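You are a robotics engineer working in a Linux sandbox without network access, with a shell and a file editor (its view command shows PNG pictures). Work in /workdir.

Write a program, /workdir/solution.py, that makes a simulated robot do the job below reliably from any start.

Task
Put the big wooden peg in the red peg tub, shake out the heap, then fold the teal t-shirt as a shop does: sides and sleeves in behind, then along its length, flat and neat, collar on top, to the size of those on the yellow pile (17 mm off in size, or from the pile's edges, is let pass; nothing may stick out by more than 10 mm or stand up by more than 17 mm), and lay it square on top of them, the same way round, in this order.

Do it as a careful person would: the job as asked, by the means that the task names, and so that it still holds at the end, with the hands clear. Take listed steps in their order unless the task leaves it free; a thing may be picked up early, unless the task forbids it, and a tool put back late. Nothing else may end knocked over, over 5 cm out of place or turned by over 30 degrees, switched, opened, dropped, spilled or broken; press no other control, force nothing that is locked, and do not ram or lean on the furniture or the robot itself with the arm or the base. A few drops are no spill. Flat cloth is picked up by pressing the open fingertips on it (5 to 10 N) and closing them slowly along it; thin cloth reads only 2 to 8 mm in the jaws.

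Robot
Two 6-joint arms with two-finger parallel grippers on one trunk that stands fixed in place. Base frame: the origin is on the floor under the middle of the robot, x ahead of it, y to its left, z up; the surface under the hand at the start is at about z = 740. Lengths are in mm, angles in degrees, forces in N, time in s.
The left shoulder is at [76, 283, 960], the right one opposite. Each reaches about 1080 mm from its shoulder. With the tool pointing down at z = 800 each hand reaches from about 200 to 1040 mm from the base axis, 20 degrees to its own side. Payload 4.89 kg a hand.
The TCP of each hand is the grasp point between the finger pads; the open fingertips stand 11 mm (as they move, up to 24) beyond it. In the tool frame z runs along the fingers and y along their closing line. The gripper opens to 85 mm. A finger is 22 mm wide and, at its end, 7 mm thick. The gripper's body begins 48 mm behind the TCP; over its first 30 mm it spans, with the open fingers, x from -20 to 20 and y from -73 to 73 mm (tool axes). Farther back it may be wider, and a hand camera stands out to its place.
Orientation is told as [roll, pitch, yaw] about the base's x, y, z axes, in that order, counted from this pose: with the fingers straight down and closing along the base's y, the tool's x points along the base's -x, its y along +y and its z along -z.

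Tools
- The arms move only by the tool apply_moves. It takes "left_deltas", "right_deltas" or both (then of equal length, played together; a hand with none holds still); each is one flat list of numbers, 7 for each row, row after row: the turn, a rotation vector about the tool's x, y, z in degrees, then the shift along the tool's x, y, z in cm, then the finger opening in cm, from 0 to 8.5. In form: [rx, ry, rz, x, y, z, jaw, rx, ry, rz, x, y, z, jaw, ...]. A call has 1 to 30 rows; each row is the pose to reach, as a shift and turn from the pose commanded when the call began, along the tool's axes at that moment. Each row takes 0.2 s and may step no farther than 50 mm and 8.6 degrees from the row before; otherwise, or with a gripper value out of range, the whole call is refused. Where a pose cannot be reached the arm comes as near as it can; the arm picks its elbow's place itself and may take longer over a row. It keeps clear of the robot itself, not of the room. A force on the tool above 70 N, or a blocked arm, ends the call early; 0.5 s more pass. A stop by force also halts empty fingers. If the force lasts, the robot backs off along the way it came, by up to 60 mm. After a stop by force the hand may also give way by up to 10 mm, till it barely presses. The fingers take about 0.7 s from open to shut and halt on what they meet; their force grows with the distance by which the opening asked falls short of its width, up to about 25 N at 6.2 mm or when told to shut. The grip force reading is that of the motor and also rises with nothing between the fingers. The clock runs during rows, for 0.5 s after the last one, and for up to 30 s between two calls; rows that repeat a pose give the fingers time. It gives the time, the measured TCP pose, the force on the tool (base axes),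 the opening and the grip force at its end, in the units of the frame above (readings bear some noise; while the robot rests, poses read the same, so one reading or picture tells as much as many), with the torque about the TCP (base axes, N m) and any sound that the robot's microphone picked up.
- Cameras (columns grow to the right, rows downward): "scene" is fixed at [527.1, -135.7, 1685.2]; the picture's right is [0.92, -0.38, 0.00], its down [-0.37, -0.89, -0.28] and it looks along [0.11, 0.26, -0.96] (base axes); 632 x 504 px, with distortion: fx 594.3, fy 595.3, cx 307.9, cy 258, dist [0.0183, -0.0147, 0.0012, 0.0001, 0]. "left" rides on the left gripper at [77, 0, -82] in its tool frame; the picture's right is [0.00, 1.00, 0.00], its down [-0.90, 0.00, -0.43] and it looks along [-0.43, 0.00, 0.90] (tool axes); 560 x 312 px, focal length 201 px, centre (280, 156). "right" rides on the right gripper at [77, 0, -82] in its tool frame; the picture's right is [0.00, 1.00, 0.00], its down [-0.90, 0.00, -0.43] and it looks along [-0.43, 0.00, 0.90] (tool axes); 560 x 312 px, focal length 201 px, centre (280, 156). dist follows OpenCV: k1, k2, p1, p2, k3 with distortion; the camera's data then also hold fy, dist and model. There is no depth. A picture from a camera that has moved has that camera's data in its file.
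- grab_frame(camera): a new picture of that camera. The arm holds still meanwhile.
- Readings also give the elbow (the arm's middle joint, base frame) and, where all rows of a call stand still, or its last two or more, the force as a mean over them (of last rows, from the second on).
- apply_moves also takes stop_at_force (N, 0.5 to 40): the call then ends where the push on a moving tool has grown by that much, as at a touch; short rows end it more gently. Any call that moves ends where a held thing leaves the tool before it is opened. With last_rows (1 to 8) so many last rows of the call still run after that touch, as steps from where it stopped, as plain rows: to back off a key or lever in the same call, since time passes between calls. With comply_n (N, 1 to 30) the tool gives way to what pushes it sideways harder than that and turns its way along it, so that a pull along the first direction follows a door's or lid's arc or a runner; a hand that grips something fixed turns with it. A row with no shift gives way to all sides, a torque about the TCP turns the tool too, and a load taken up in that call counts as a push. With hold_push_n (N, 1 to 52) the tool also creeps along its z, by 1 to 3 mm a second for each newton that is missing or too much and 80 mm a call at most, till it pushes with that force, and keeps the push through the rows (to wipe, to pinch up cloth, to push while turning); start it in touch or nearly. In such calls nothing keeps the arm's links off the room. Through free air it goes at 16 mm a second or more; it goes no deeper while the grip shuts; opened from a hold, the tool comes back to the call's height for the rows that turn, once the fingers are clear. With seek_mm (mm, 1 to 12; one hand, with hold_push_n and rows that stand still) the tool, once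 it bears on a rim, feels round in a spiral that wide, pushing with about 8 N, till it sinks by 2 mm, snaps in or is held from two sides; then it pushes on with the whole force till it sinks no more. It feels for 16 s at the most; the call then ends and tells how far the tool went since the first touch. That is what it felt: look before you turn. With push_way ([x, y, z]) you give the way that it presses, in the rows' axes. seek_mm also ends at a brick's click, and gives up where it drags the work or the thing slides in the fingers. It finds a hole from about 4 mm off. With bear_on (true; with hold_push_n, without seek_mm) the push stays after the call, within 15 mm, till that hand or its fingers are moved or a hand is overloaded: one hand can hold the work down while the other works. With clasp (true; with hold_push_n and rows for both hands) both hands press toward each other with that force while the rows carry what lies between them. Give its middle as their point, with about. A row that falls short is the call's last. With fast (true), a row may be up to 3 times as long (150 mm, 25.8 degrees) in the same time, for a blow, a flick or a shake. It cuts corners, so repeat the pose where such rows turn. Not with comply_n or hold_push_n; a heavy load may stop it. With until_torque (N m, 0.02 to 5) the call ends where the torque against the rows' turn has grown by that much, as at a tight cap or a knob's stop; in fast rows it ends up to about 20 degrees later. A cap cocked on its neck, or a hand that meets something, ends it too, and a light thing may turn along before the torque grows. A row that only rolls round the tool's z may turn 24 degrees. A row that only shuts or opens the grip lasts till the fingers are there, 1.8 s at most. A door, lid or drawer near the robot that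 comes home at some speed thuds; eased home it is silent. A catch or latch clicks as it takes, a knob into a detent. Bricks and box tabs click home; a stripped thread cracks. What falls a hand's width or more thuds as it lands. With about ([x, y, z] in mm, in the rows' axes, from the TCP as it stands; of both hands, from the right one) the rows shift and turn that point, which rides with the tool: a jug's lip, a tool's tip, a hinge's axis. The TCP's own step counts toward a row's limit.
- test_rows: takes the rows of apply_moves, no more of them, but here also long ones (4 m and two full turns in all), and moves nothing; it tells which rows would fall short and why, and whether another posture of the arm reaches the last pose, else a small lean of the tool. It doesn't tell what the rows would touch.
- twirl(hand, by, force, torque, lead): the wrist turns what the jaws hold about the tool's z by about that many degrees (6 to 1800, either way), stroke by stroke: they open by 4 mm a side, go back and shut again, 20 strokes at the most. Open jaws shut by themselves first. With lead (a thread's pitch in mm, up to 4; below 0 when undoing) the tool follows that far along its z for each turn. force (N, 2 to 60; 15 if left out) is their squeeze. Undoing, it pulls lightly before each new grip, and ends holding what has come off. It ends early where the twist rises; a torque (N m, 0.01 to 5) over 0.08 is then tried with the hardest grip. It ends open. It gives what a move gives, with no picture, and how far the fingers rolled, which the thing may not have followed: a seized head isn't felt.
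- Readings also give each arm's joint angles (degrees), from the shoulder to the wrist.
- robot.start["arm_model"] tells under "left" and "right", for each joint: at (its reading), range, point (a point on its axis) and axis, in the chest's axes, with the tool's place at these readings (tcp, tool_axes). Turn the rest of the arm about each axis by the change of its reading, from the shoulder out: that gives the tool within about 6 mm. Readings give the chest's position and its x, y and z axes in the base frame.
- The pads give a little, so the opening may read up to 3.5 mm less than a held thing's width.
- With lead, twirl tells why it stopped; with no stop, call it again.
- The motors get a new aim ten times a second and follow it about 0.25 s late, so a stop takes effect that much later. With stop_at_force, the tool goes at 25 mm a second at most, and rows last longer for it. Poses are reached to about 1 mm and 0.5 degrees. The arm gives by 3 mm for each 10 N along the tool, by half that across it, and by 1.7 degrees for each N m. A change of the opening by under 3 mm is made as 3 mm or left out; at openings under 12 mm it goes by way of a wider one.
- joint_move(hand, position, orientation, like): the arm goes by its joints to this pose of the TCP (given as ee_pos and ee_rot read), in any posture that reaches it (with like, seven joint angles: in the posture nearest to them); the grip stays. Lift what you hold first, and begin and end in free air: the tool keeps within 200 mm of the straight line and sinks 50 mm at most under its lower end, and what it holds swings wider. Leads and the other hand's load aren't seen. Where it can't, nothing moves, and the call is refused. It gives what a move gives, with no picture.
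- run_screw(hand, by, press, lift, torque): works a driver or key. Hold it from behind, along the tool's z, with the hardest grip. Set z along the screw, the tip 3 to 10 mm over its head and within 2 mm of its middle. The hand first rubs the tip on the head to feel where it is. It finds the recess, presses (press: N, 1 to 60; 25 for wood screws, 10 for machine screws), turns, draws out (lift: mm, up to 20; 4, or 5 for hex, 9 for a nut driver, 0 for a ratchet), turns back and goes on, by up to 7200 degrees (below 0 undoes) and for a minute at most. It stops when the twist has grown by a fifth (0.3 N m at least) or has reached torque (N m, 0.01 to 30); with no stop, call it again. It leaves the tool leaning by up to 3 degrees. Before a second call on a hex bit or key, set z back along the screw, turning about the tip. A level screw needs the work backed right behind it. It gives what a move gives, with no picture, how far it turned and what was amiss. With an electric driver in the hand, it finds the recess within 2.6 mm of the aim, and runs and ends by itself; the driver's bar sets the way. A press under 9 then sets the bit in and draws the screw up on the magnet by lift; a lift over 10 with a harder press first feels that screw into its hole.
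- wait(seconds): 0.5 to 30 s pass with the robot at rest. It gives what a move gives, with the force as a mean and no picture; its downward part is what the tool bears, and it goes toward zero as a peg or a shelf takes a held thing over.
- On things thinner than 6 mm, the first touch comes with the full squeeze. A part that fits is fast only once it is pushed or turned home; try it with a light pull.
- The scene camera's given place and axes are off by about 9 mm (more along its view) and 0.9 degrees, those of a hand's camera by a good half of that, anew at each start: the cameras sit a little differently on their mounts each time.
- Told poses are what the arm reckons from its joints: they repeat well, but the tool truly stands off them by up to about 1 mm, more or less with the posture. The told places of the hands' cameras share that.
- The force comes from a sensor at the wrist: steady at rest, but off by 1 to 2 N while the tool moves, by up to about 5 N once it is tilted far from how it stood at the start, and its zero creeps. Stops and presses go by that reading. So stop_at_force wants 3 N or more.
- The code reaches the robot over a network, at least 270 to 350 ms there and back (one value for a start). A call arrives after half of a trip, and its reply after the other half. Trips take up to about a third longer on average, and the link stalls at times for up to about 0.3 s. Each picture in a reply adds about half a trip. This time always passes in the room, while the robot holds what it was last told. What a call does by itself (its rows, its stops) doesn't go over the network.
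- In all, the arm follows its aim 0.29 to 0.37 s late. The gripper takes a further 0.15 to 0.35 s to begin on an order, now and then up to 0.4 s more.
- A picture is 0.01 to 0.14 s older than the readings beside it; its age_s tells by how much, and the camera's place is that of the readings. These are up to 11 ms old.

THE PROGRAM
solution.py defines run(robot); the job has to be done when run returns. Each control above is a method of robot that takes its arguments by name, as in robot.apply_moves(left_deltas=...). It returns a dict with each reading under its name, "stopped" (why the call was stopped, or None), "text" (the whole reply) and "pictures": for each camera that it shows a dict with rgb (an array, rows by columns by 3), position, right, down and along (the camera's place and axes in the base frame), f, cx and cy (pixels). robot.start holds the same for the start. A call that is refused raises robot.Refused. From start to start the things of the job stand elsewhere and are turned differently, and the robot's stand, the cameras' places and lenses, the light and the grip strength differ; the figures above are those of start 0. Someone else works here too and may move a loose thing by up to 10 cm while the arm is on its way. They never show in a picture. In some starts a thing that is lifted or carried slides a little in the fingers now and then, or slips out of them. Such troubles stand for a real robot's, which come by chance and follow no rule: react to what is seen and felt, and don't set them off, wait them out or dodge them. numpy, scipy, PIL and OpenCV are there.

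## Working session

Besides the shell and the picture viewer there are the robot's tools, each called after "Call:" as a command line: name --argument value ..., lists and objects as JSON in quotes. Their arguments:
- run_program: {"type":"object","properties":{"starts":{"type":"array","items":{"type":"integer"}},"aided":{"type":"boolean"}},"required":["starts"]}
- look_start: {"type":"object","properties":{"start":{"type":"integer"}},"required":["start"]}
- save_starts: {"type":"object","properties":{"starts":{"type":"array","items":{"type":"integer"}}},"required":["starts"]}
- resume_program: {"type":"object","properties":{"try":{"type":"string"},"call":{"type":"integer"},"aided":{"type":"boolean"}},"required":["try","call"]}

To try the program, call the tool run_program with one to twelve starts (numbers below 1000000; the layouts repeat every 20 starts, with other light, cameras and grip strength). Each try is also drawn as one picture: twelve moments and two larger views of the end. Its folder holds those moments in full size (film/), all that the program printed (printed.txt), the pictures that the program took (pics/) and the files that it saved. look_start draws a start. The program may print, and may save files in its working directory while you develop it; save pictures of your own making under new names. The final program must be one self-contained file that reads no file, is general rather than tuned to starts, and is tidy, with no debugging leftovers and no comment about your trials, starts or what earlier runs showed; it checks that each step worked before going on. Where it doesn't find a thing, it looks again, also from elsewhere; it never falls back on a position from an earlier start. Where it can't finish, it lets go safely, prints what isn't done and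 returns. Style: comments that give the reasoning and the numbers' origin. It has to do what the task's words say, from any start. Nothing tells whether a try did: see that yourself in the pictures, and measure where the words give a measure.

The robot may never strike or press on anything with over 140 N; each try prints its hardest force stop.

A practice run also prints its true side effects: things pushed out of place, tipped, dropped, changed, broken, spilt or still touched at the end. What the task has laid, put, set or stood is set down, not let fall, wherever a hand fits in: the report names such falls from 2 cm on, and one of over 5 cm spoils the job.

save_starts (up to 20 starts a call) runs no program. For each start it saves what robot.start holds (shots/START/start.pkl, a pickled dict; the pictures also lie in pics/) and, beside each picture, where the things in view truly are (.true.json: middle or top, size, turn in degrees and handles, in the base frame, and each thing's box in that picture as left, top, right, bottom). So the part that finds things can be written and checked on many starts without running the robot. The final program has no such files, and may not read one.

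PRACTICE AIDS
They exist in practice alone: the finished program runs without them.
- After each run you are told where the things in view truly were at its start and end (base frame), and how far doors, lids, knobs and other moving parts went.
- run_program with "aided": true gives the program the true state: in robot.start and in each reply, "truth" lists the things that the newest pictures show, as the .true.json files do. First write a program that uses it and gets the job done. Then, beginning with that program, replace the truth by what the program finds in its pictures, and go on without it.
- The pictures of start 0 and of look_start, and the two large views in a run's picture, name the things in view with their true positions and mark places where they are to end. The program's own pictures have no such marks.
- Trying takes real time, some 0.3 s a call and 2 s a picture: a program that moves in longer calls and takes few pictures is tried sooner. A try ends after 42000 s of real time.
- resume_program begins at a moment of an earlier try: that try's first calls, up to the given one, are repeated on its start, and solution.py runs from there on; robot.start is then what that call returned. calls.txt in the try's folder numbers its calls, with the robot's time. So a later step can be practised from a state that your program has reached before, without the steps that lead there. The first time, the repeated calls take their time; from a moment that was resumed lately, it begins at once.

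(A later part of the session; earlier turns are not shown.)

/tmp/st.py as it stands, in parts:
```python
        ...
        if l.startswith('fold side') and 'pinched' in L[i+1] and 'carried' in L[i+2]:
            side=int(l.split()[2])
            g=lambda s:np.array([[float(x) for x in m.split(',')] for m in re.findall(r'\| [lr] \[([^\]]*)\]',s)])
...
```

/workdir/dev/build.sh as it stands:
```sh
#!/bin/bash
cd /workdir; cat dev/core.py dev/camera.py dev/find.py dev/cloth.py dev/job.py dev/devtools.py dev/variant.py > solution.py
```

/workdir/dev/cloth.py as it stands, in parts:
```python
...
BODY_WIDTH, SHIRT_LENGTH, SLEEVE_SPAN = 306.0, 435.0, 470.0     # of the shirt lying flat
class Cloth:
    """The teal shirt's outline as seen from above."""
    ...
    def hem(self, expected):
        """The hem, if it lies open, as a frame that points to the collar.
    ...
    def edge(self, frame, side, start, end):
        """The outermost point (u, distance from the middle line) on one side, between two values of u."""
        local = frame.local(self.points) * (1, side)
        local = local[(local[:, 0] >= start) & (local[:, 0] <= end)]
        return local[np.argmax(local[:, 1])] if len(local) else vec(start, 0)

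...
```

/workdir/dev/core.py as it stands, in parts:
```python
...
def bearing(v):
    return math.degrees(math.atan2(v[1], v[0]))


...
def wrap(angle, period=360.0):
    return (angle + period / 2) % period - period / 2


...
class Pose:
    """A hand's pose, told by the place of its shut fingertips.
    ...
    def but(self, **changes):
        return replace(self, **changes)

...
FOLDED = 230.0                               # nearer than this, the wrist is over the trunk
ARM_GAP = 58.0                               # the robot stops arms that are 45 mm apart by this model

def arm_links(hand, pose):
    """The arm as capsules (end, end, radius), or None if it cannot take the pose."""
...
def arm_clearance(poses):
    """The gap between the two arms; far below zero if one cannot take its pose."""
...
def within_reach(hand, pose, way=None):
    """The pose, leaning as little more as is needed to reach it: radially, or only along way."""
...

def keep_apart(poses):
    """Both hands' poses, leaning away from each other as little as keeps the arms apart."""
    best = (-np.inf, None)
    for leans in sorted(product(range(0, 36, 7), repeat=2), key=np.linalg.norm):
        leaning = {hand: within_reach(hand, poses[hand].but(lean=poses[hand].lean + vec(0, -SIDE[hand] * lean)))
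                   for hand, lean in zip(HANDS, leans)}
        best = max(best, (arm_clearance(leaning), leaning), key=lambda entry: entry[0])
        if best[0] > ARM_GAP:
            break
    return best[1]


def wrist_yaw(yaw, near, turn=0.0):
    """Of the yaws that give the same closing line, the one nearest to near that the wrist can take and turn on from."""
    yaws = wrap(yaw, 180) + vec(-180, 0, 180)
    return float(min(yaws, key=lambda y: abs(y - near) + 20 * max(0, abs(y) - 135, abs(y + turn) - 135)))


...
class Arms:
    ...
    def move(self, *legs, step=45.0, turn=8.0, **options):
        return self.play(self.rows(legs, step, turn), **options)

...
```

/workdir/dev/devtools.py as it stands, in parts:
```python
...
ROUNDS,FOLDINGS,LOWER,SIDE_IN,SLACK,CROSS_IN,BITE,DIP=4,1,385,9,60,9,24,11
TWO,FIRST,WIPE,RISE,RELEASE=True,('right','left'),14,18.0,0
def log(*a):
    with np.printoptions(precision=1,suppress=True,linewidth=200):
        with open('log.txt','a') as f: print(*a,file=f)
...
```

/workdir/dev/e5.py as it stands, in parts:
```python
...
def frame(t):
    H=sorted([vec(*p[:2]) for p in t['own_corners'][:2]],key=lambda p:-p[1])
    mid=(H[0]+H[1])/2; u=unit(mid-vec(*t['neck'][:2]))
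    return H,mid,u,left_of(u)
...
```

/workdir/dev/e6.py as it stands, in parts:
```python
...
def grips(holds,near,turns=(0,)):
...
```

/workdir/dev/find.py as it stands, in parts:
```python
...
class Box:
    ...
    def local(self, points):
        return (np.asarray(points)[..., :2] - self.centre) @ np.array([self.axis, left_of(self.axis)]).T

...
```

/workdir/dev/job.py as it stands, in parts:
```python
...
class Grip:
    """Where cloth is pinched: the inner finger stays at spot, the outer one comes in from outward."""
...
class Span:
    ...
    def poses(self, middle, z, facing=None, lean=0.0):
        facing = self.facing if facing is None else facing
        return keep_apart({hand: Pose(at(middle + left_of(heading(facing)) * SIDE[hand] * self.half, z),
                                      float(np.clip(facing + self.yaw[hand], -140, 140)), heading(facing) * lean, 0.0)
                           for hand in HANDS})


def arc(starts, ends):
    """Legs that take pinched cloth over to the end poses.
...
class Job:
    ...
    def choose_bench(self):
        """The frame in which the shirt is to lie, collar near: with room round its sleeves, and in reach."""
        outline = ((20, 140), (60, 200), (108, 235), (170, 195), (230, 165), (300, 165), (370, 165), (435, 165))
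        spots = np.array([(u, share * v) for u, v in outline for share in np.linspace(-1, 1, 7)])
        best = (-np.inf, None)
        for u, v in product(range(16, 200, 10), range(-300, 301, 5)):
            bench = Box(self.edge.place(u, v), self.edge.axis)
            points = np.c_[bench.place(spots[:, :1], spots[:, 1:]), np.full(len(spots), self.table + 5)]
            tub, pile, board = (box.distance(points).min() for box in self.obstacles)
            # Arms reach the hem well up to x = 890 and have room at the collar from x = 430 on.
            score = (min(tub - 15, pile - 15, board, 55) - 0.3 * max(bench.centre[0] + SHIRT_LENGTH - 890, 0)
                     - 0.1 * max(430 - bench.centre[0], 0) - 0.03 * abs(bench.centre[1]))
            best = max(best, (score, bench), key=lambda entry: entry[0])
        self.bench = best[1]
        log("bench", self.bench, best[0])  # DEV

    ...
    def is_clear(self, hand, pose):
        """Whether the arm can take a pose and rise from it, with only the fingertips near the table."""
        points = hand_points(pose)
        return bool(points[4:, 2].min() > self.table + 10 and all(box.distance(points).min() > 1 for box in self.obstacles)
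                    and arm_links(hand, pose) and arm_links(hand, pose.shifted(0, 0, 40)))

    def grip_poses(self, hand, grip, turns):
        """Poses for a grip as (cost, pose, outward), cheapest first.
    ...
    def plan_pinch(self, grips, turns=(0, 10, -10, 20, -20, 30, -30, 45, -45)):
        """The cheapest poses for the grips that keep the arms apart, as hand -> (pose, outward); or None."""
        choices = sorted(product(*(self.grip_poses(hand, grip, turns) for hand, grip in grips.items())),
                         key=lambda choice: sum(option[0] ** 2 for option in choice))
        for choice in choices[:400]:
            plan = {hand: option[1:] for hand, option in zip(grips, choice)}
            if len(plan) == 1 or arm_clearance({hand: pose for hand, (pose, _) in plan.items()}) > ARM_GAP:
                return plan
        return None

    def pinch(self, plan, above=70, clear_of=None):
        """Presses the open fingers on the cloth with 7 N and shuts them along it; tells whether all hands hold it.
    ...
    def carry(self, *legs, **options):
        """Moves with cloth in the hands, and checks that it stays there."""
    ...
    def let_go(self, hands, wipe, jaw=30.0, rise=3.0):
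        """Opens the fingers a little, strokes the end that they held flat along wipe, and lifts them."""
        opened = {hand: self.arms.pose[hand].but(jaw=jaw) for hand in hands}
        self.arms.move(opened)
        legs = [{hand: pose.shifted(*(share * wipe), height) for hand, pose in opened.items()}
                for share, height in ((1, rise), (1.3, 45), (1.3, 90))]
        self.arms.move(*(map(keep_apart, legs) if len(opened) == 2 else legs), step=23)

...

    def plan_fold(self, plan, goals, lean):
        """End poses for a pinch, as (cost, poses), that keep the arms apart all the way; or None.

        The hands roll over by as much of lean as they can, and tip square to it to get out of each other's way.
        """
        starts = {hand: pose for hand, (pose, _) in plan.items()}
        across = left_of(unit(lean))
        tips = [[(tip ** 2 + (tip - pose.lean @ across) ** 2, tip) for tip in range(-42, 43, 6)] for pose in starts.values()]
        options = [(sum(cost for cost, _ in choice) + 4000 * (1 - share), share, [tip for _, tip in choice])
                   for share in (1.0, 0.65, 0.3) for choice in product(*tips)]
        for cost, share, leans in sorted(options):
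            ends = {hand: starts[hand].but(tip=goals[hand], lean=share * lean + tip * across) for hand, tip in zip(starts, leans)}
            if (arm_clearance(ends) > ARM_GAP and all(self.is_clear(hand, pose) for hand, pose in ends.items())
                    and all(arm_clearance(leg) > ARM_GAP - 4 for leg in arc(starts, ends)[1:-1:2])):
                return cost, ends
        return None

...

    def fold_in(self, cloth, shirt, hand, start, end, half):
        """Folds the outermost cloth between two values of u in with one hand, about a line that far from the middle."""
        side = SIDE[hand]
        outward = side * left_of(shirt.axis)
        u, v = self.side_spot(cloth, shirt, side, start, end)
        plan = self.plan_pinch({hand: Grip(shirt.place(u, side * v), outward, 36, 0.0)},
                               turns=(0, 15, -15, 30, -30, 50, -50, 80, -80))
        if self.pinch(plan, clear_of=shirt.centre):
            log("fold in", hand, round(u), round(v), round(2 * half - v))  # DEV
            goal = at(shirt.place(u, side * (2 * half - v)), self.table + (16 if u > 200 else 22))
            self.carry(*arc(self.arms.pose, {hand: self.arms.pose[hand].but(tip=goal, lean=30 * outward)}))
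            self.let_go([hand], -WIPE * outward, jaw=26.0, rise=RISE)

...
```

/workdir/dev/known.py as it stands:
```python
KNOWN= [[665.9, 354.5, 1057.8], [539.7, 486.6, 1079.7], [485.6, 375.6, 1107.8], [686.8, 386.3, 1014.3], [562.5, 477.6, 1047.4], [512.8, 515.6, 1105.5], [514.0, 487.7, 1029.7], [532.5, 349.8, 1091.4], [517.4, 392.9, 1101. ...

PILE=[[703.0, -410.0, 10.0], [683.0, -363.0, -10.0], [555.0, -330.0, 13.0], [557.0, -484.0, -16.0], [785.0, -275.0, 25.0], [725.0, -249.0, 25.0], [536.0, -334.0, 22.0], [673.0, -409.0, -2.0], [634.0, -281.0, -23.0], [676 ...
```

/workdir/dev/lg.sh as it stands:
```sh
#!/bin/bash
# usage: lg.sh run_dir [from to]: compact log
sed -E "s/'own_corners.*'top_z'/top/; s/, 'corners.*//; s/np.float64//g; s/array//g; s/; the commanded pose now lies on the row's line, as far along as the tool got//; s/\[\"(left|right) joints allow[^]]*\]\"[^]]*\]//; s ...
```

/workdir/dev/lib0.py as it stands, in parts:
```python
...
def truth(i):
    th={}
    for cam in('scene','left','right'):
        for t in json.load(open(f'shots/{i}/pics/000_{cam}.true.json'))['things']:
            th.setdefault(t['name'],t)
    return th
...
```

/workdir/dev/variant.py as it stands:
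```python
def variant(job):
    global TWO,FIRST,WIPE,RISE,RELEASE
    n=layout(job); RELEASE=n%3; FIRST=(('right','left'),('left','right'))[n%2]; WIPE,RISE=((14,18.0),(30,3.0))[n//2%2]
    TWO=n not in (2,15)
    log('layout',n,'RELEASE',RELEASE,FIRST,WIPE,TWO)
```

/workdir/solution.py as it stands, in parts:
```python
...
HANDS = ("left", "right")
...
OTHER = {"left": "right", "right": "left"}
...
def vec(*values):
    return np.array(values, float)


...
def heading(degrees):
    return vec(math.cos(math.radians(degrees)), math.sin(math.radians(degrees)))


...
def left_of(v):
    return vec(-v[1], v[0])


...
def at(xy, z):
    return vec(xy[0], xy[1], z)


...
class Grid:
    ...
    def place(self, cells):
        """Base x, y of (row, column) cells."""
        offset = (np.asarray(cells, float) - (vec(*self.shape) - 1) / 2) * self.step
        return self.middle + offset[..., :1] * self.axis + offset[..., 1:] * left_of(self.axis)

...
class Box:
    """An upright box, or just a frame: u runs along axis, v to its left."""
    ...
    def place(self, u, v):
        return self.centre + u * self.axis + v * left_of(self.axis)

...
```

View /workdir/v/a.png

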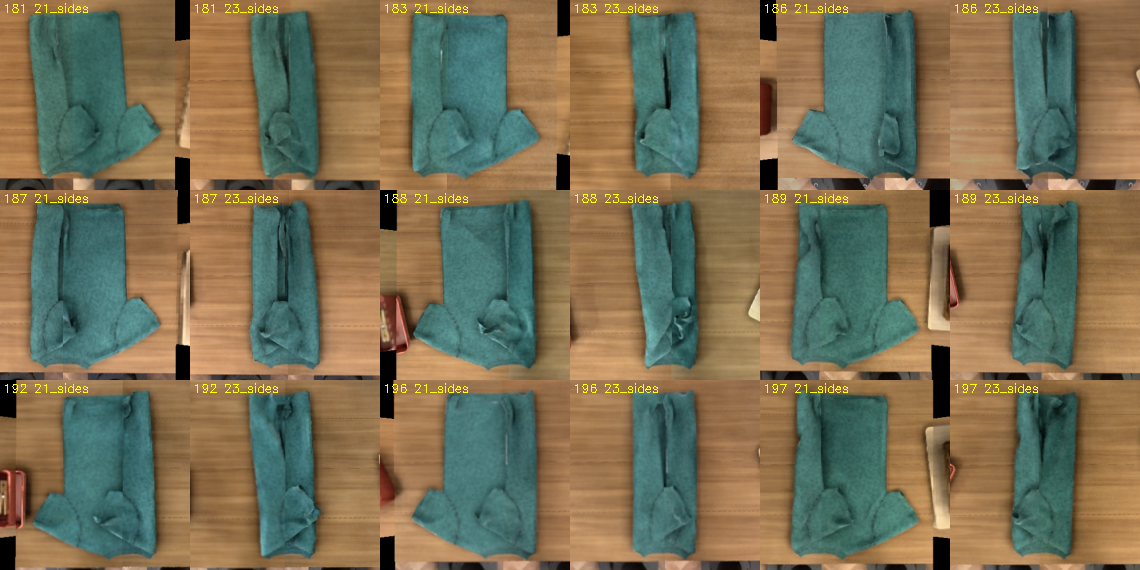

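```bash
cd /workdir; sed -i 's/side=int(l.split()\[2\])/side=int(float(l.split()[2]))/' /tmp/st.py; python3 /tmp/st.py; for s in 187 188; do W=250 dev/lg.sh runs/016_start$s | grep -A4 -E "^fold side|== across" | grep -v "^look"; done
```

```text
181 wipe 14 s+1 u[115. 345.] mid[77. 78.] err[-5. -1.] sh-4 oth162 | s-1 u[113. 384.] mid[78. 79.] err[-3. -4.] sh-5 oth82
182 wipe 30 
183 wipe 30 s+1 u[109. 381.] mid[82. 83.] err[4. 5.] sh2 oth157 | s-1 u[112. 383.] mid[80. 80.] err[ -2. -13.] sh-3 oth102
186 wipe 30 s-1 u[107. 379.] mid[77. 78.] err[-3. -4.] sh-4 oth162 | s+1 u[116. 382.] mid[80. 79.] err[0. 7.] sh3 oth78
187 wipe 30 s+1 u[109. 379.] mid[82. 83.] err[  8. -11.] sh9 oth162 | s-1 u[111. 350.] mid[83. 83.] err[-10. -27.] sh-10 oth97
188 wipe 14 s-1 u[109. 379.] mid[81. 81.] err[-4. -1.] sh-7 oth159 | s+1 u[115. 382.] mid[83. 82.] err[-24.  -8.] sh-22 oth82
189 wipe 14 s+1 u[106. 347.] mid[80. 81.] err[  1. -13.] sh3 oth165 | s-1 u[109. 352.] mid[88. 88.] err[-11.  -6.] sh-15 oth63
190 wipe 30 s-1 u[113. 382.] mid[82. 81.] err[-5. -2.] sh-10 oth164
191 wipe 30 s-1 u[113. 382.] mid[82. 82.] err[-18. -11.] sh-21 oth94
192 wipe 14 s-1 u[110. 377.] mid[78. 78.] err[-3. -6.] sh-4 oth159 | s+1 u[112. 384.] mid[83. 83.] err[-10.   3.] sh-11 oth75
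196 wipe 14 s-1 u[110. 378.] mid[78. 78.] err[ 2. -3.] sh-0 oth159 | s+1 u[115. 385.] mid[78. 79.] err[2. 3.] sh4 oth82
197 wipe 14 s+1 u[105. 376.] mid[77. 79.] err[ -0. -11.] sh3 oth168 | s-1 u[107. 352.] mid[81. 81.] err[-7.  1.] sh-9 oth73
fold side 1 936 [115. 182.] [(([879.,169.,742.]),1,([ 0.,-0.]),([17.,30.])),(([608.,216.,744.]),1,([12., 0.]),([11.,30.]))]
    pinched t 150.7 w1324 | l [880,153,740] y1 l[0,0] F[-0.8,3,8.2] gap 2.4 | r [609,201,743] y1 l[12,0] F[0.9,1.7,6.8] gap 6 clr 66
    carried t 153.7 w1409 | l [881,57,754] y1 l[17,30] F[-0.3,-0.5,-0.9] gap 2.4 | r [613,-5,760] y1 l[11,30] F[-2.2,1.4,-0.3] gap 2.9 clr 59
profile [503.7  13.4] 1.3 ends [435,428,425] [91,91,90,89,86,86,87,86,84,82,78,73,67] [185,232,247,240,219,162,161,162,162,162,162,162,161]
fold side -1 3060 [115. 223.] [(([ 862.,-134., 742.]),1,([0.,0.]),([ 19.,-30.])),(([ 624.,-224., 746.]),1,([24., 1.]),([ 31.,-29.]))]
    pinched t 172.9 w1564 | l [628,-209,744] y1 l[24,1] F[-0.1,-3.4,7.2] gap 1.9 | r [863,-118,740] y1 l[0,0] F[0.4,-2.4,6.6] gap 3.6 clr 60
    carried t 176.7 w1670 | l [615,77,759] y1 l[31,-29] F[1,-3.6,-0.9] gap 1.9 | r [859,-3,754] y1 l[19,-30] F[2.2,-0.9,0.3] gap 3.6 clr 90
profile [508.8  14.9] 1.3 ends [423,427,406] [103,106,106,102,98,98,99,98,98,98,97,94,90] [73,73,74,73,71,70,69,67,64,60,57,55,52]
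== across 195.5
    pinched t 202.8 w1877 | l [912,95,742] y-88 l[0,-8] F[2.7,-0.9,7.5] gap 3.6 | r [923,-6,745] y82 l[3,24] F[0.6,-0.4,7.9] gap 0 clr 79
MISHAP the hem cannot be pinched
fold side -1 614 [116. 220.] [(([808.,-44.,741.]),3,([0.,0.]),([  2.,-30.])),(([ 540.,-142., 744.]),-7,([16.,-2.]),([ 14.,-29.]))]
    pinched t 143.9 w1243 | l [807,-29,739] y3 l[0,0] F[-1,-1.9,7.6] gap 3.6 | r [541,-125,744] y-7 l[16,-2] F[-0.7,-0.5,4] gap 1.7 clr 164
    carried t 148.2 w1356 | l [801,78,754] y3 l[2,-30] F[-1.3,0.1,-1.1] gap 2.5 | r [528,147,762] y-7 l[14,-29] F[0,-0.4,1.5] gap 1.7 clr 66
profile [421.5  86.2] 2.9 ends [428,429,438] [183,229,245,236,220,196,160,159,159,159,159,159,157] [74,77,77,77,78,78,79,80,80,80,80,80,79]
fold side 1 4650 [118. 221.] [(([795.,258.,744.]),13,([-12., -3.]),([-8.,30.])),(([540.,326.,744.]),-42,([-9., 8.]),([-8.,30.]))]
    pinched t 171.6 w1544 | l [799,242,741] y13 l[-12,-3] F[-0.4,1.8,7.4] gap 2.5 | r [529,316,742] y-42 l[-9,8] F[1.6,1.8,6.5] gap 2 clr 61
    carried t 175.3 w1653 | l [804,138,754] y13 l[-8,30] F[0.5,0.5,2.1] gap 2 | r [542,38,759] y-42 l[-8,30] F[0.8,1,-0.3] gap 2 clr 117
profile [424.4  88.6] 2.9 ends [434,436,436] [61,56,58,61,63,66,70,73,73,73,74,74,76,77] [76,80,81,82,82,82,82,83,83,84,84,82,80,79]
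== across 194.0
    pinched t 200.8 w1847 | l [834,162,742] y-86 l[1,-8] F[2.1,0.1,7.2] gap 3.1 | r [842,53,743] y94 l[-1,12] F[2.9,0.6,7.7] gap 3.9 clr 63
    carried t 205.6 w1994 | l [452,134,765] y-86 l[39,-11] F[-0.2,0,1.2] gap 3.1 | r [460,22,762] y94 l[39,19] F[0,0.1,0.6] gap 2.5 clr 81
profile [425.   75.9] 4.3 ends [219,218,224] [78,78,76,77,78,77] [74,74,73,72,72,73]
```

```bash
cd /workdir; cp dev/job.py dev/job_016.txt
cat > dev/t_plan.py <<'E'
# planner test on ideal shirts: t_plan.py [layouts]
import sys,os,types,time; sys.path.insert(0,'/workdir/dev')
os.environ['OMP_NUM_THREADS']='1'
import numpy as np
from lib0 import truth
from known import PILE
FRONT=[520,470,370,320,520,520,320,470,370,420,420,320,370,370,420,470,420,420,470,520]
mod=types.ModuleType('sol'); sys.modules['sol']=mod; ns=mod.__dict__
exec(compile(open('/workdir/solution.py').read(),'/workdir/solution.py','exec'),ns); ns['log']=lambda *a:None
globals().update({k:v for k,v in ns.items() if not k.startswith('__')})
def job(i):
    j=Job.__new__(Job); j.table=740.; t=truth(i)['red peg tub']
    j.tub=Box(np.array(t['centre'][:2]),heading(t['yaw']+90),140,90,780); j.pile=Box(np.array(PILE[i][:2]),heading(PILE[i][2]),218,183,791)
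    j.edge=Box(vec(FRONT[i]+10,0),heading(0)); j.choose_bench(); return j
if __name__=='__main__':
  for i in [int(a) for a in sys.argv[1:]] or range(20):
    j=job(i); s=j.bench; out=[]
    for side in (1,-1):
        o=side*left_of(s.axis)
        for far in HANDS:
            sp={far:(385,132),OTHER[far]:(112,218)}
            G={h:Grip(s.place(u,side*v),o,36,0.0) for h,(u,v) in sp.items()}
            n=[len(j.grip_poses(h,g,(0,10,-10,20,-20,30,-30,45,-45))) for h,g in G.items()]
            plan=j.plan_pinch(G); goals={h:at(s.place(u,side*(190-v)),760) for h,(u,v) in sp.items()}
            f=plan and j.plan_fold(plan,goals,30*o)
            out.append(f"{'L' if side>0 else 'R'} far={far[0]} n{n[0]},{n[1]} "+('--' if not plan else 'P-' if not f else '%d'%f[0]))
    print(i,s.centre.round(),' | '.join(out))
E
python3 dev/t_plan.py
```

```text
0 [546. -40.] L far=l n88,79 P- | L far=r n23,89 P- | R far=l n3,38 P- | R far=r n102,25 679
1 [496.  70.] L far=l n133,100 P- | L far=r n11,198 P- | R far=l n57,192 1960 | R far=r n110,170 3720
2 [406.  65.] L far=l n175,154 432 | L far=r n45,181 400 | R far=l n112,178 288 | R far=r n157,178 88
3 [446. -25.] L far=l n147,168 144 | L far=r n67,191 688 | R far=l n44,196 520 | R far=r n152,155 232
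4 [546.  75.] L far=l n107,52 P- | L far=r n0,91 -- | R far=l n32,169 P- | R far=r n70,148 P-
5 [546. 140.] L far=l n112,23 P- | L far=r n0,195 -- | R far=l n52,181 P- | R far=r n60,167 P-
6 [346.  55.] L far=l n195,176 32 | L far=r n82,148 16 | R far=l n143,170 72 | R far=r n183,182 0
7 [496.   5.] L far=l n125,146 P- | L far=r n29,197 2200 | R far=l n33,186 2088 | R far=r n123,145 P-
8 [416.  85.] L far=l n173,65 -- | L far=r n34,84 712 | R far=l n113,79 160 | R far=r n150,77 424
9 [456. 120.] L far=l n157,63 P- | L far=r n9,160 1098 | R far=l n101,56 1771 | R far=r n121,56 1269
10 [446. 145.] L far=l n163,26 P- | L far=r n6,37 1151 | R far=l n115,7 1537 | R far=r n121,7 2112
11 [456.  90.] L far=l n153,38 164 | L far=r n18,66 1334 | R far=l n92,15 944 | R far=r n129,15 712
12 [396.  -5.] L far=l n171,139 32 | L far=r n89,142 88 | R far=l n80,51 147 | R far=r n173,51 131
13 [566. -45.] L far=l n78,119 -- | L far=r n16,183 P- | R far=l n0,172 -- | R far=r n92,51 --
14 [446. 110.] L far=l n161,35 332 | L far=r n14,52 1551 | R far=l n104,0 -- | R far=r n130,0 --
15 [496.  20.] L far=l n125,139 P- | L far=r n24,182 P- | R far=l n38,168 1512 | R far=r n117,149 P-
16 [446. 120.] L far=l n162,76 P- | L far=r n12,195 2694 | R far=l n109,182 1224 | R far=r n126,182 1672
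17 [446. 160.] L far=l n163,41 P- | L far=r n3,191 1144 | R far=l n120,186 2088 | R far=r n116,186 3088
18 [496. 190.] L far=l n140,17 5006 | L far=r n0,104 -- | R far=l n100,40 6040 | R far=r n76,40 --
19 [546.  55.] L far=l n104,68 P- | L far=r n1,195 P- | R far=l n27,185 P- | R far=r n87,146 P-
```

```bash
cd /workdir; cat > /tmp/lay.py <<'E'
import sys; sys.argv=sys.argv[:1]; sys.path.insert(0,'/workdir/dev')
from t_plan import *
tiles=[]
half=[(0,52),(45,135),(108,235),(172,182),(165,158),(435,155)]
for i in range(20):
    j=job(i); im=np.full((200,280,3),255,np.uint8)
    px=lambda p:(int(140-p[1]/5),int(200-(p[0]-150)/5))
    def poly(ps,c): cv2.polylines(im,[np.array([px(p) for p in ps])],True,c,1)
    for b,c in zip(j.obstacles,((0,0,255),(0,180,220),(120,120,120))): poly([b.place(a*b.length/2,d*b.width/2) for a,d in ((1,1),(1,-1),(-1,-1),(-1,1))],c)
    poly([j.bench.place(u,v) for u,v in half+[(u,-v) for u,v in half[::-1]]],(120,120,0))
    poly([j.edge.place(0,-700),j.edge.place(0,700)],(0,0,0)); cv2.putText(im,str(i),(3,14),0,0.5,(0,0,0),1); tiles.append(im)
cv2.imwrite('/workdir/v/a.png',np.vstack([np.hstack(tiles[k:k+5]) for k in range(0,20,5)]))
E
python3 /tmp/lay.py
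```

```text
(no output)
```

View /workdir/v/a.png

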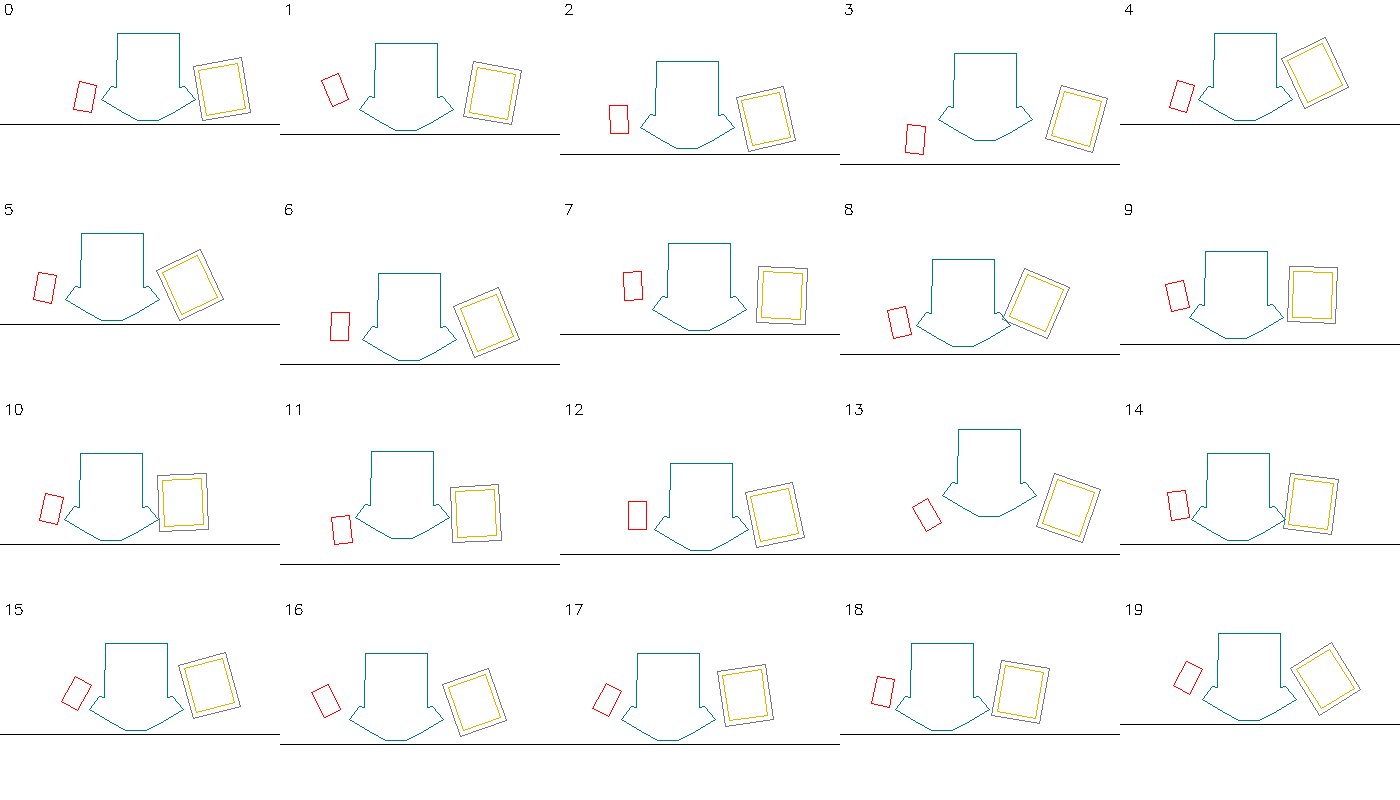

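```bash
cd /workdir; python3 - <<'E'
import re
p='dev/core.py'; s=open(p).read()
old=s[s.index('def keep_apart(poses):'):s.index('def wrist_yaw(')]
new='''def keep_apart(poses, last=None):
    """Both hands' poses, with their leans changed as little as keeps the arms apart and in reach.

    Along a path the search starts from the last poses' leans, so that the arms stay on their sides of each other.
    """
    def cost(trial):
        return (sum(np.sum((pose.lean - poses[hand].lean) ** 2) + 40 * max(np.linalg.norm(pose.lean) - MOST_LEAN, 0) ** 2
                    for hand, pose in trial.items()) + 300 * max(ARM_GAP + 2 - arm_clearance(trial), 0))

    best = {hand: within_reach(hand, poses[hand].but(lean=(last or poses)[hand].lean)) for hand in HANDS}
    least = cost(best)
    for step in (8, 3):
        while least > 0:
            trials = [{**best, hand: best[hand].but(lean=best[hand].lean + step * heading(way))}
                      for hand in HANDS for way in range(0, 360, 45)]
            costs = [cost(trial) for trial in trials]
            if min(costs) >= least:
                break
            best, least = trials[np.argmin(costs)], min(costs)
    return best


def path_apart(legs, start):
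    """Legs for both hands, each changed by keep_apart."""
    path = [start]
    for leg in legs:
        path.append(keep_apart(leg, path[-1]))
    return path[1:]


'''
s=s.replace(old,new)
s=s.replace('''ARM_GAP = 58.0 ''','''MOST_LEAN = 55.0                             # beyond this the gripper's body comes down to the fingertips' level
ARM_GAP = 58.0 ''')
open(p,'w').write(s)
E
bash dev/build.sh; cat > /tmp/tm.py <<'E'
import sys; sys.argv=sys.argv[:1]; sys.path.insert(0,'/workdir/dev')
from t_plan import *
P={'left':Pose(vec(700,60,760),0,jaw=0),'right':Pose(vec(700,-60,760),0,jaw=0)}
t=time.time(); [arm_links('left',P['left'].but(jaw=1)) for _ in range(300)]; print((time.time()-t)/300*1e3)
t=time.time(); [arm_clearance(P) for _ in range(300)]; print((time.time()-t)/300*1e3)
t=time.time(); r=keep_apart(P); print(time.time()-t,[p.lean for p in r.values()],arm_clearance(r))
E
python3 /tmp/tm.py
```

```text
0.1306422551472982
0.6710672378540039
0.12893414497375488 [array([ -8.65685425, -26.34314575]), array([ 5.65685425, 21.65685425])] 60.312503210050664
```

```bash
cd /workdir; python3 - <<'E'
p='dev/job.py'; s=open(p).read()
old=s[s.index('    def plan_fold(self, plan, goals, lean):'):s.index('    def fold_in(self, cloth, shirt, hand, start, end, half):')]
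new='''    def plan_fold(self, grips, goals, lean):
        """A pinch with both hands and the way over to the goals, as (cost, pinch, legs); the cost is infinite if there is none.

        The hands roll over with the cloth by lean, as far as the arms have room for that.
        """
        plan = self.plan_pinch(grips)
        if plan is None:
            return np.inf, None, None
        starts = {hand: pose.but(tip=at(grips[hand].spot, pose.tip[2]), jaw=0.0) for hand, (pose, _) in plan.items()}
        legs = path_apart(arc(starts, {hand: pose.but(tip=goals[hand], lean=lean) for hand, pose in starts.items()}), starts)
        if min(map(arm_clearance, legs)) < ARM_GAP - 4 or not all(self.is_clear(*end) for end in legs[-1].items()):
            return np.inf, None, None
        cost = sum(pose.lean @ pose.lean + 3 * wrap(bearing(outward) - bearing(grips[hand].outward)) ** 2
                   + np.sum((legs[-1][hand].lean - lean) ** 2) for hand, (pose, outward) in plan.items())
        return cost, plan, legs

    def side_spot(self, cloth, shirt, side, start, end, bite=24):
        """Where to pinch the outermost cloth between two values of u, as (u, distance from the middle line)."""
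        v = cloth.edge(shirt, side, start, end)[1] - bite
        along = np.arange(start, end + 1, 2.0)
        return np.mean(along[cloth.covers(shirt.place(along[:, None], side * v))]), v

    def fold_side(self, cloth, shirt, side, half):
        """Folds a side in with both hands, at the sleeve and near the hem, so that it turns over in one piece.

        Where the arms have no room for that, they take the sleeve farther in and the side farther from the hem.
        """
        outward = side * left_of(shirt.axis)
        best = (np.inf, None, None)
        for extra, bite, u in ((0, 24, LOWER), (1500, 24, LOWER - 30), (2500, 50, LOWER), (4000, 50, LOWER - 30), (7000, 70, LOWER - 45)):
            for far in HANDS if best[0] > extra else ():
                spots = {far: self.side_spot(cloth, shirt, side, u - 10, u + 10),
                         OTHER[far]: self.side_spot(cloth, shirt, side, 45, 185, bite)}
                cost, plan, legs = self.plan_fold(
                    {hand: Grip(shirt.place(u, side * v), outward, 36, 0.0) for hand, (u, v) in spots.items()},
                    {hand: at(shirt.place(u, side * (2 * half - v)), self.table + (16 if hand == far else 22))
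                     for hand, (u, v) in spots.items()}, 30 * outward)
                best = min(best, (cost + extra, plan, legs), key=lambda entry: entry[0])
        _, plan, legs = best
        log("fold side", side, np.round(best[0]), round(half), plan and [(h[0], np.round(shirt.local(p.tip)), round(p.yaw), np.round(p.lean), np.round(legs[-1][h].lean)) for h, (p, _) in plan.items()])  # DEV
        if plan and self.pinch(plan):
            self.carry(*legs)
            self.let_go(HANDS, -14 * outward, jaw=26.0, rise=18.0)

'''
s=s.replace(old,new)
s=s.replace("self.let_go([hand], -WIPE * outward, jaw=26.0, rise=RISE)","self.let_go([hand], -14 * outward, jaw=26.0, rise=18.0)")
s=s.replace("for choice in choices[:400]:","for choice in choices[:3000]:")
s=s.replace("self.arms.move(*(map(keep_apart, legs) if len(opened) == 2 else legs), step=23)","self.arms.move(*(path_apart(legs, opened) if len(opened) == 2 else legs), step=23)")
s=s.replace("- 0.3 * max(bench.centre[0] + SHIRT_LENGTH - 890, 0)","- 0.5 * max(bench.centre[0] + SHIRT_LENGTH - 890, 0)")
open(p,'w').write(s)
p='dev/t_plan.py'; s=open(p).read()
s=s[:s.index("if __name__")]+'''class Ideal:
    half=np.array([(0,52),(45,135),(108,240),(172,186),(165,158),(435,156)],float)
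    def __init__(s,frame):
        P=np.array([(25,0)]+list(s.half)+[(u,-v) for u,v in s.half[::-1]]+[(25,0)],float)
        s.P=P; s.frame=frame; q=np.vstack([np.linspace(a,b,int(np.linalg.norm(b-a)/2)) for a,b in zip(P,P[1:])]); s.points=frame.place(q[:,:1],q[:,1:])
    edge=Cloth.edge
    def covers(s,pl): return np.array([cv2.pointPolygonTest(s.P.astype(np.float32),tuple(map(float,q)),False)>0 for q in s.frame.local(pl)])
def one(i):
    j=job(i); j.pinch=lambda p:False; out=[]; rng=np.random.default_rng(i); t=time.process_time()
    def lg(*a): out.append('%5.0f'%a[2]+(' u%d v%d '%(max(x[1][0] for x in a[4]),max(abs(x[1][1]) for x in a[4]))+','.join(str(x[4].astype(int).tolist()).replace(' ','') for x in a[4]) if a[4] and len(out)<2 else ''))
    ns['log']=lg
    for k in range(3):
        s=Box(j.bench.centre+(rng.normal(0,8,2) if k else 0),heading(rng.normal(0,3) if k else 0))
        for side in (1,-1): j.fold_side(Ideal(s),s,side,94)
    print(i,j.bench.centre.round(),'|'.join(out),'cpu %.0f'%((time.process_time()-t)/6),flush=True)
if __name__=='__main__':
    from multiprocessing import Pool
    with Pool(2,maxtasksperchild=1) as p: p.map(one,[int(a) for a in sys.argv[1:]] or range(20),chunksize=1)
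'''
open(p,'w').write(s)
E
bash dev/build.sh; time python3 dev/t_plan.py
```

```text
0 [546. -40.]  1349 u385 v234 [7,37],[5,22]| 1435 u385 v234 [11,-17],[1,-30]| 1424| 1786| 1410| 3884 cpu 2
1 [496.  70.]  1937 u382 v234 [1,32],[4,28]|  468 u385 v234 [0,-31],[-1,-16]| 2078|  291|  578|  301 cpu 2
2 [406.  65.]   145 u385 v234 [0,30],[-1,30]|   56 u385 v234 [-3,-31],[5,-25]|  163|   26|   68|   23 cpu 2
3 [446. -25.]   135 u385 v234 [0,31],[3,22]|  258 u385 v234 [0,-31],[-1,-30]|  297|  403|  133|  161 cpu 2
5 [546. 140.]  7803 u340 v188 [-3,27],[1,30]|  604 u385 v234 [5,-40],[4,-15]| 1399|  581| 2842|  560 cpu 2
4 [546.  75.]  3756 u385 v208 [10,22],[0,30]|  767 u385 v234 [2,-37],[2,-19]| 2297|  685| 2882| 1210 cpu 3
6 [346.  55.]    16 u385 v234 [0,29],[0,30]|    0 u385 v234 [0,-30],[0,-30]|    0|    0|   18|    1 cpu 2
7 [496.   5.]   699 u385 v234 [8,24],[1,30]|  669 u385 v234 [0,-30],[4,-21]|  859|  525|  622|  690 cpu 2
8 [416.  85.]   595 u385 v234 [-1,30],[1,31]|  311 u385 v234 [5,-25],[1,-30]|  258|  139|  163|  278 cpu 2
9 [446. 120.]   403 u385 v234 [-1,31],[1,31]|  791 u385 v234 [1,-29],[8,-18]|  577|  458|  578|  313 cpu 2
10 [446. 145.]  1087 u385 v234 [-1,29],[-1,30]| 2615 u385 v208 [-1,-30],[4,-20]|  418| 3213|  701| 2600 cpu 3
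11 [456.  90.]  1457 u385 v233 [0,30],[0,31]| 2577 u385 v208 [0,-30],[4,-23]| 2647|  145|  703| 2605 cpu 4
12 [396.  -5.]    32 u385 v234 [0,29],[0,30]|  556 u385 v234 [0,-30],[0,-30]| 1218|    7|  333|   17 cpu 1
13 [396. -45.]    16 u385 v234 [0,30],[0,29]|  257 u385 v234 [0,-30],[1,-30]|  149| 2957|  257|  257 cpu 3
14 [446. 110.]  1458 u385 v233 [0,30],[1,29]| 5274 u385 v206 [0,-31],[6,-24]| 1326| 7663|  147| 2526 cpu 3
15 [496.  20.]  1138 u385 v234 [-1,31],[0,23]|  675 u385 v234 [1,-34],[5,-22]|  450|  458| 1158|  473 cpu 2
16 [446. 120.]   403 u385 v234 [-1,31],[1,31]|  191 u385 v234 [1,-35],[5,-18]|  259|  156|  579|  259 cpu 2
17 [446. 160.]   417 u385 v234 [1,30],[0,30]|  313 u385 v234 [0,-31],[1,-12]|  579|  320|  403|  199 cpu 2
18 [496. 190.]  1599 u385 v234 [1,31],[1,31]| 2777 u385 v208 [0,-33],[10,-17]| 1326| 2671| 1902|  368 cpu 3
19 [546.  55.]  2617 u355 v234 [6,24],[1,31]| 1019 u385 v234 [4,-35],[4,-19]| 1251|  996| 1889|  878 cpu 3
real	2m23.929s
user	4m43.564s
sys	0m0.287s
```

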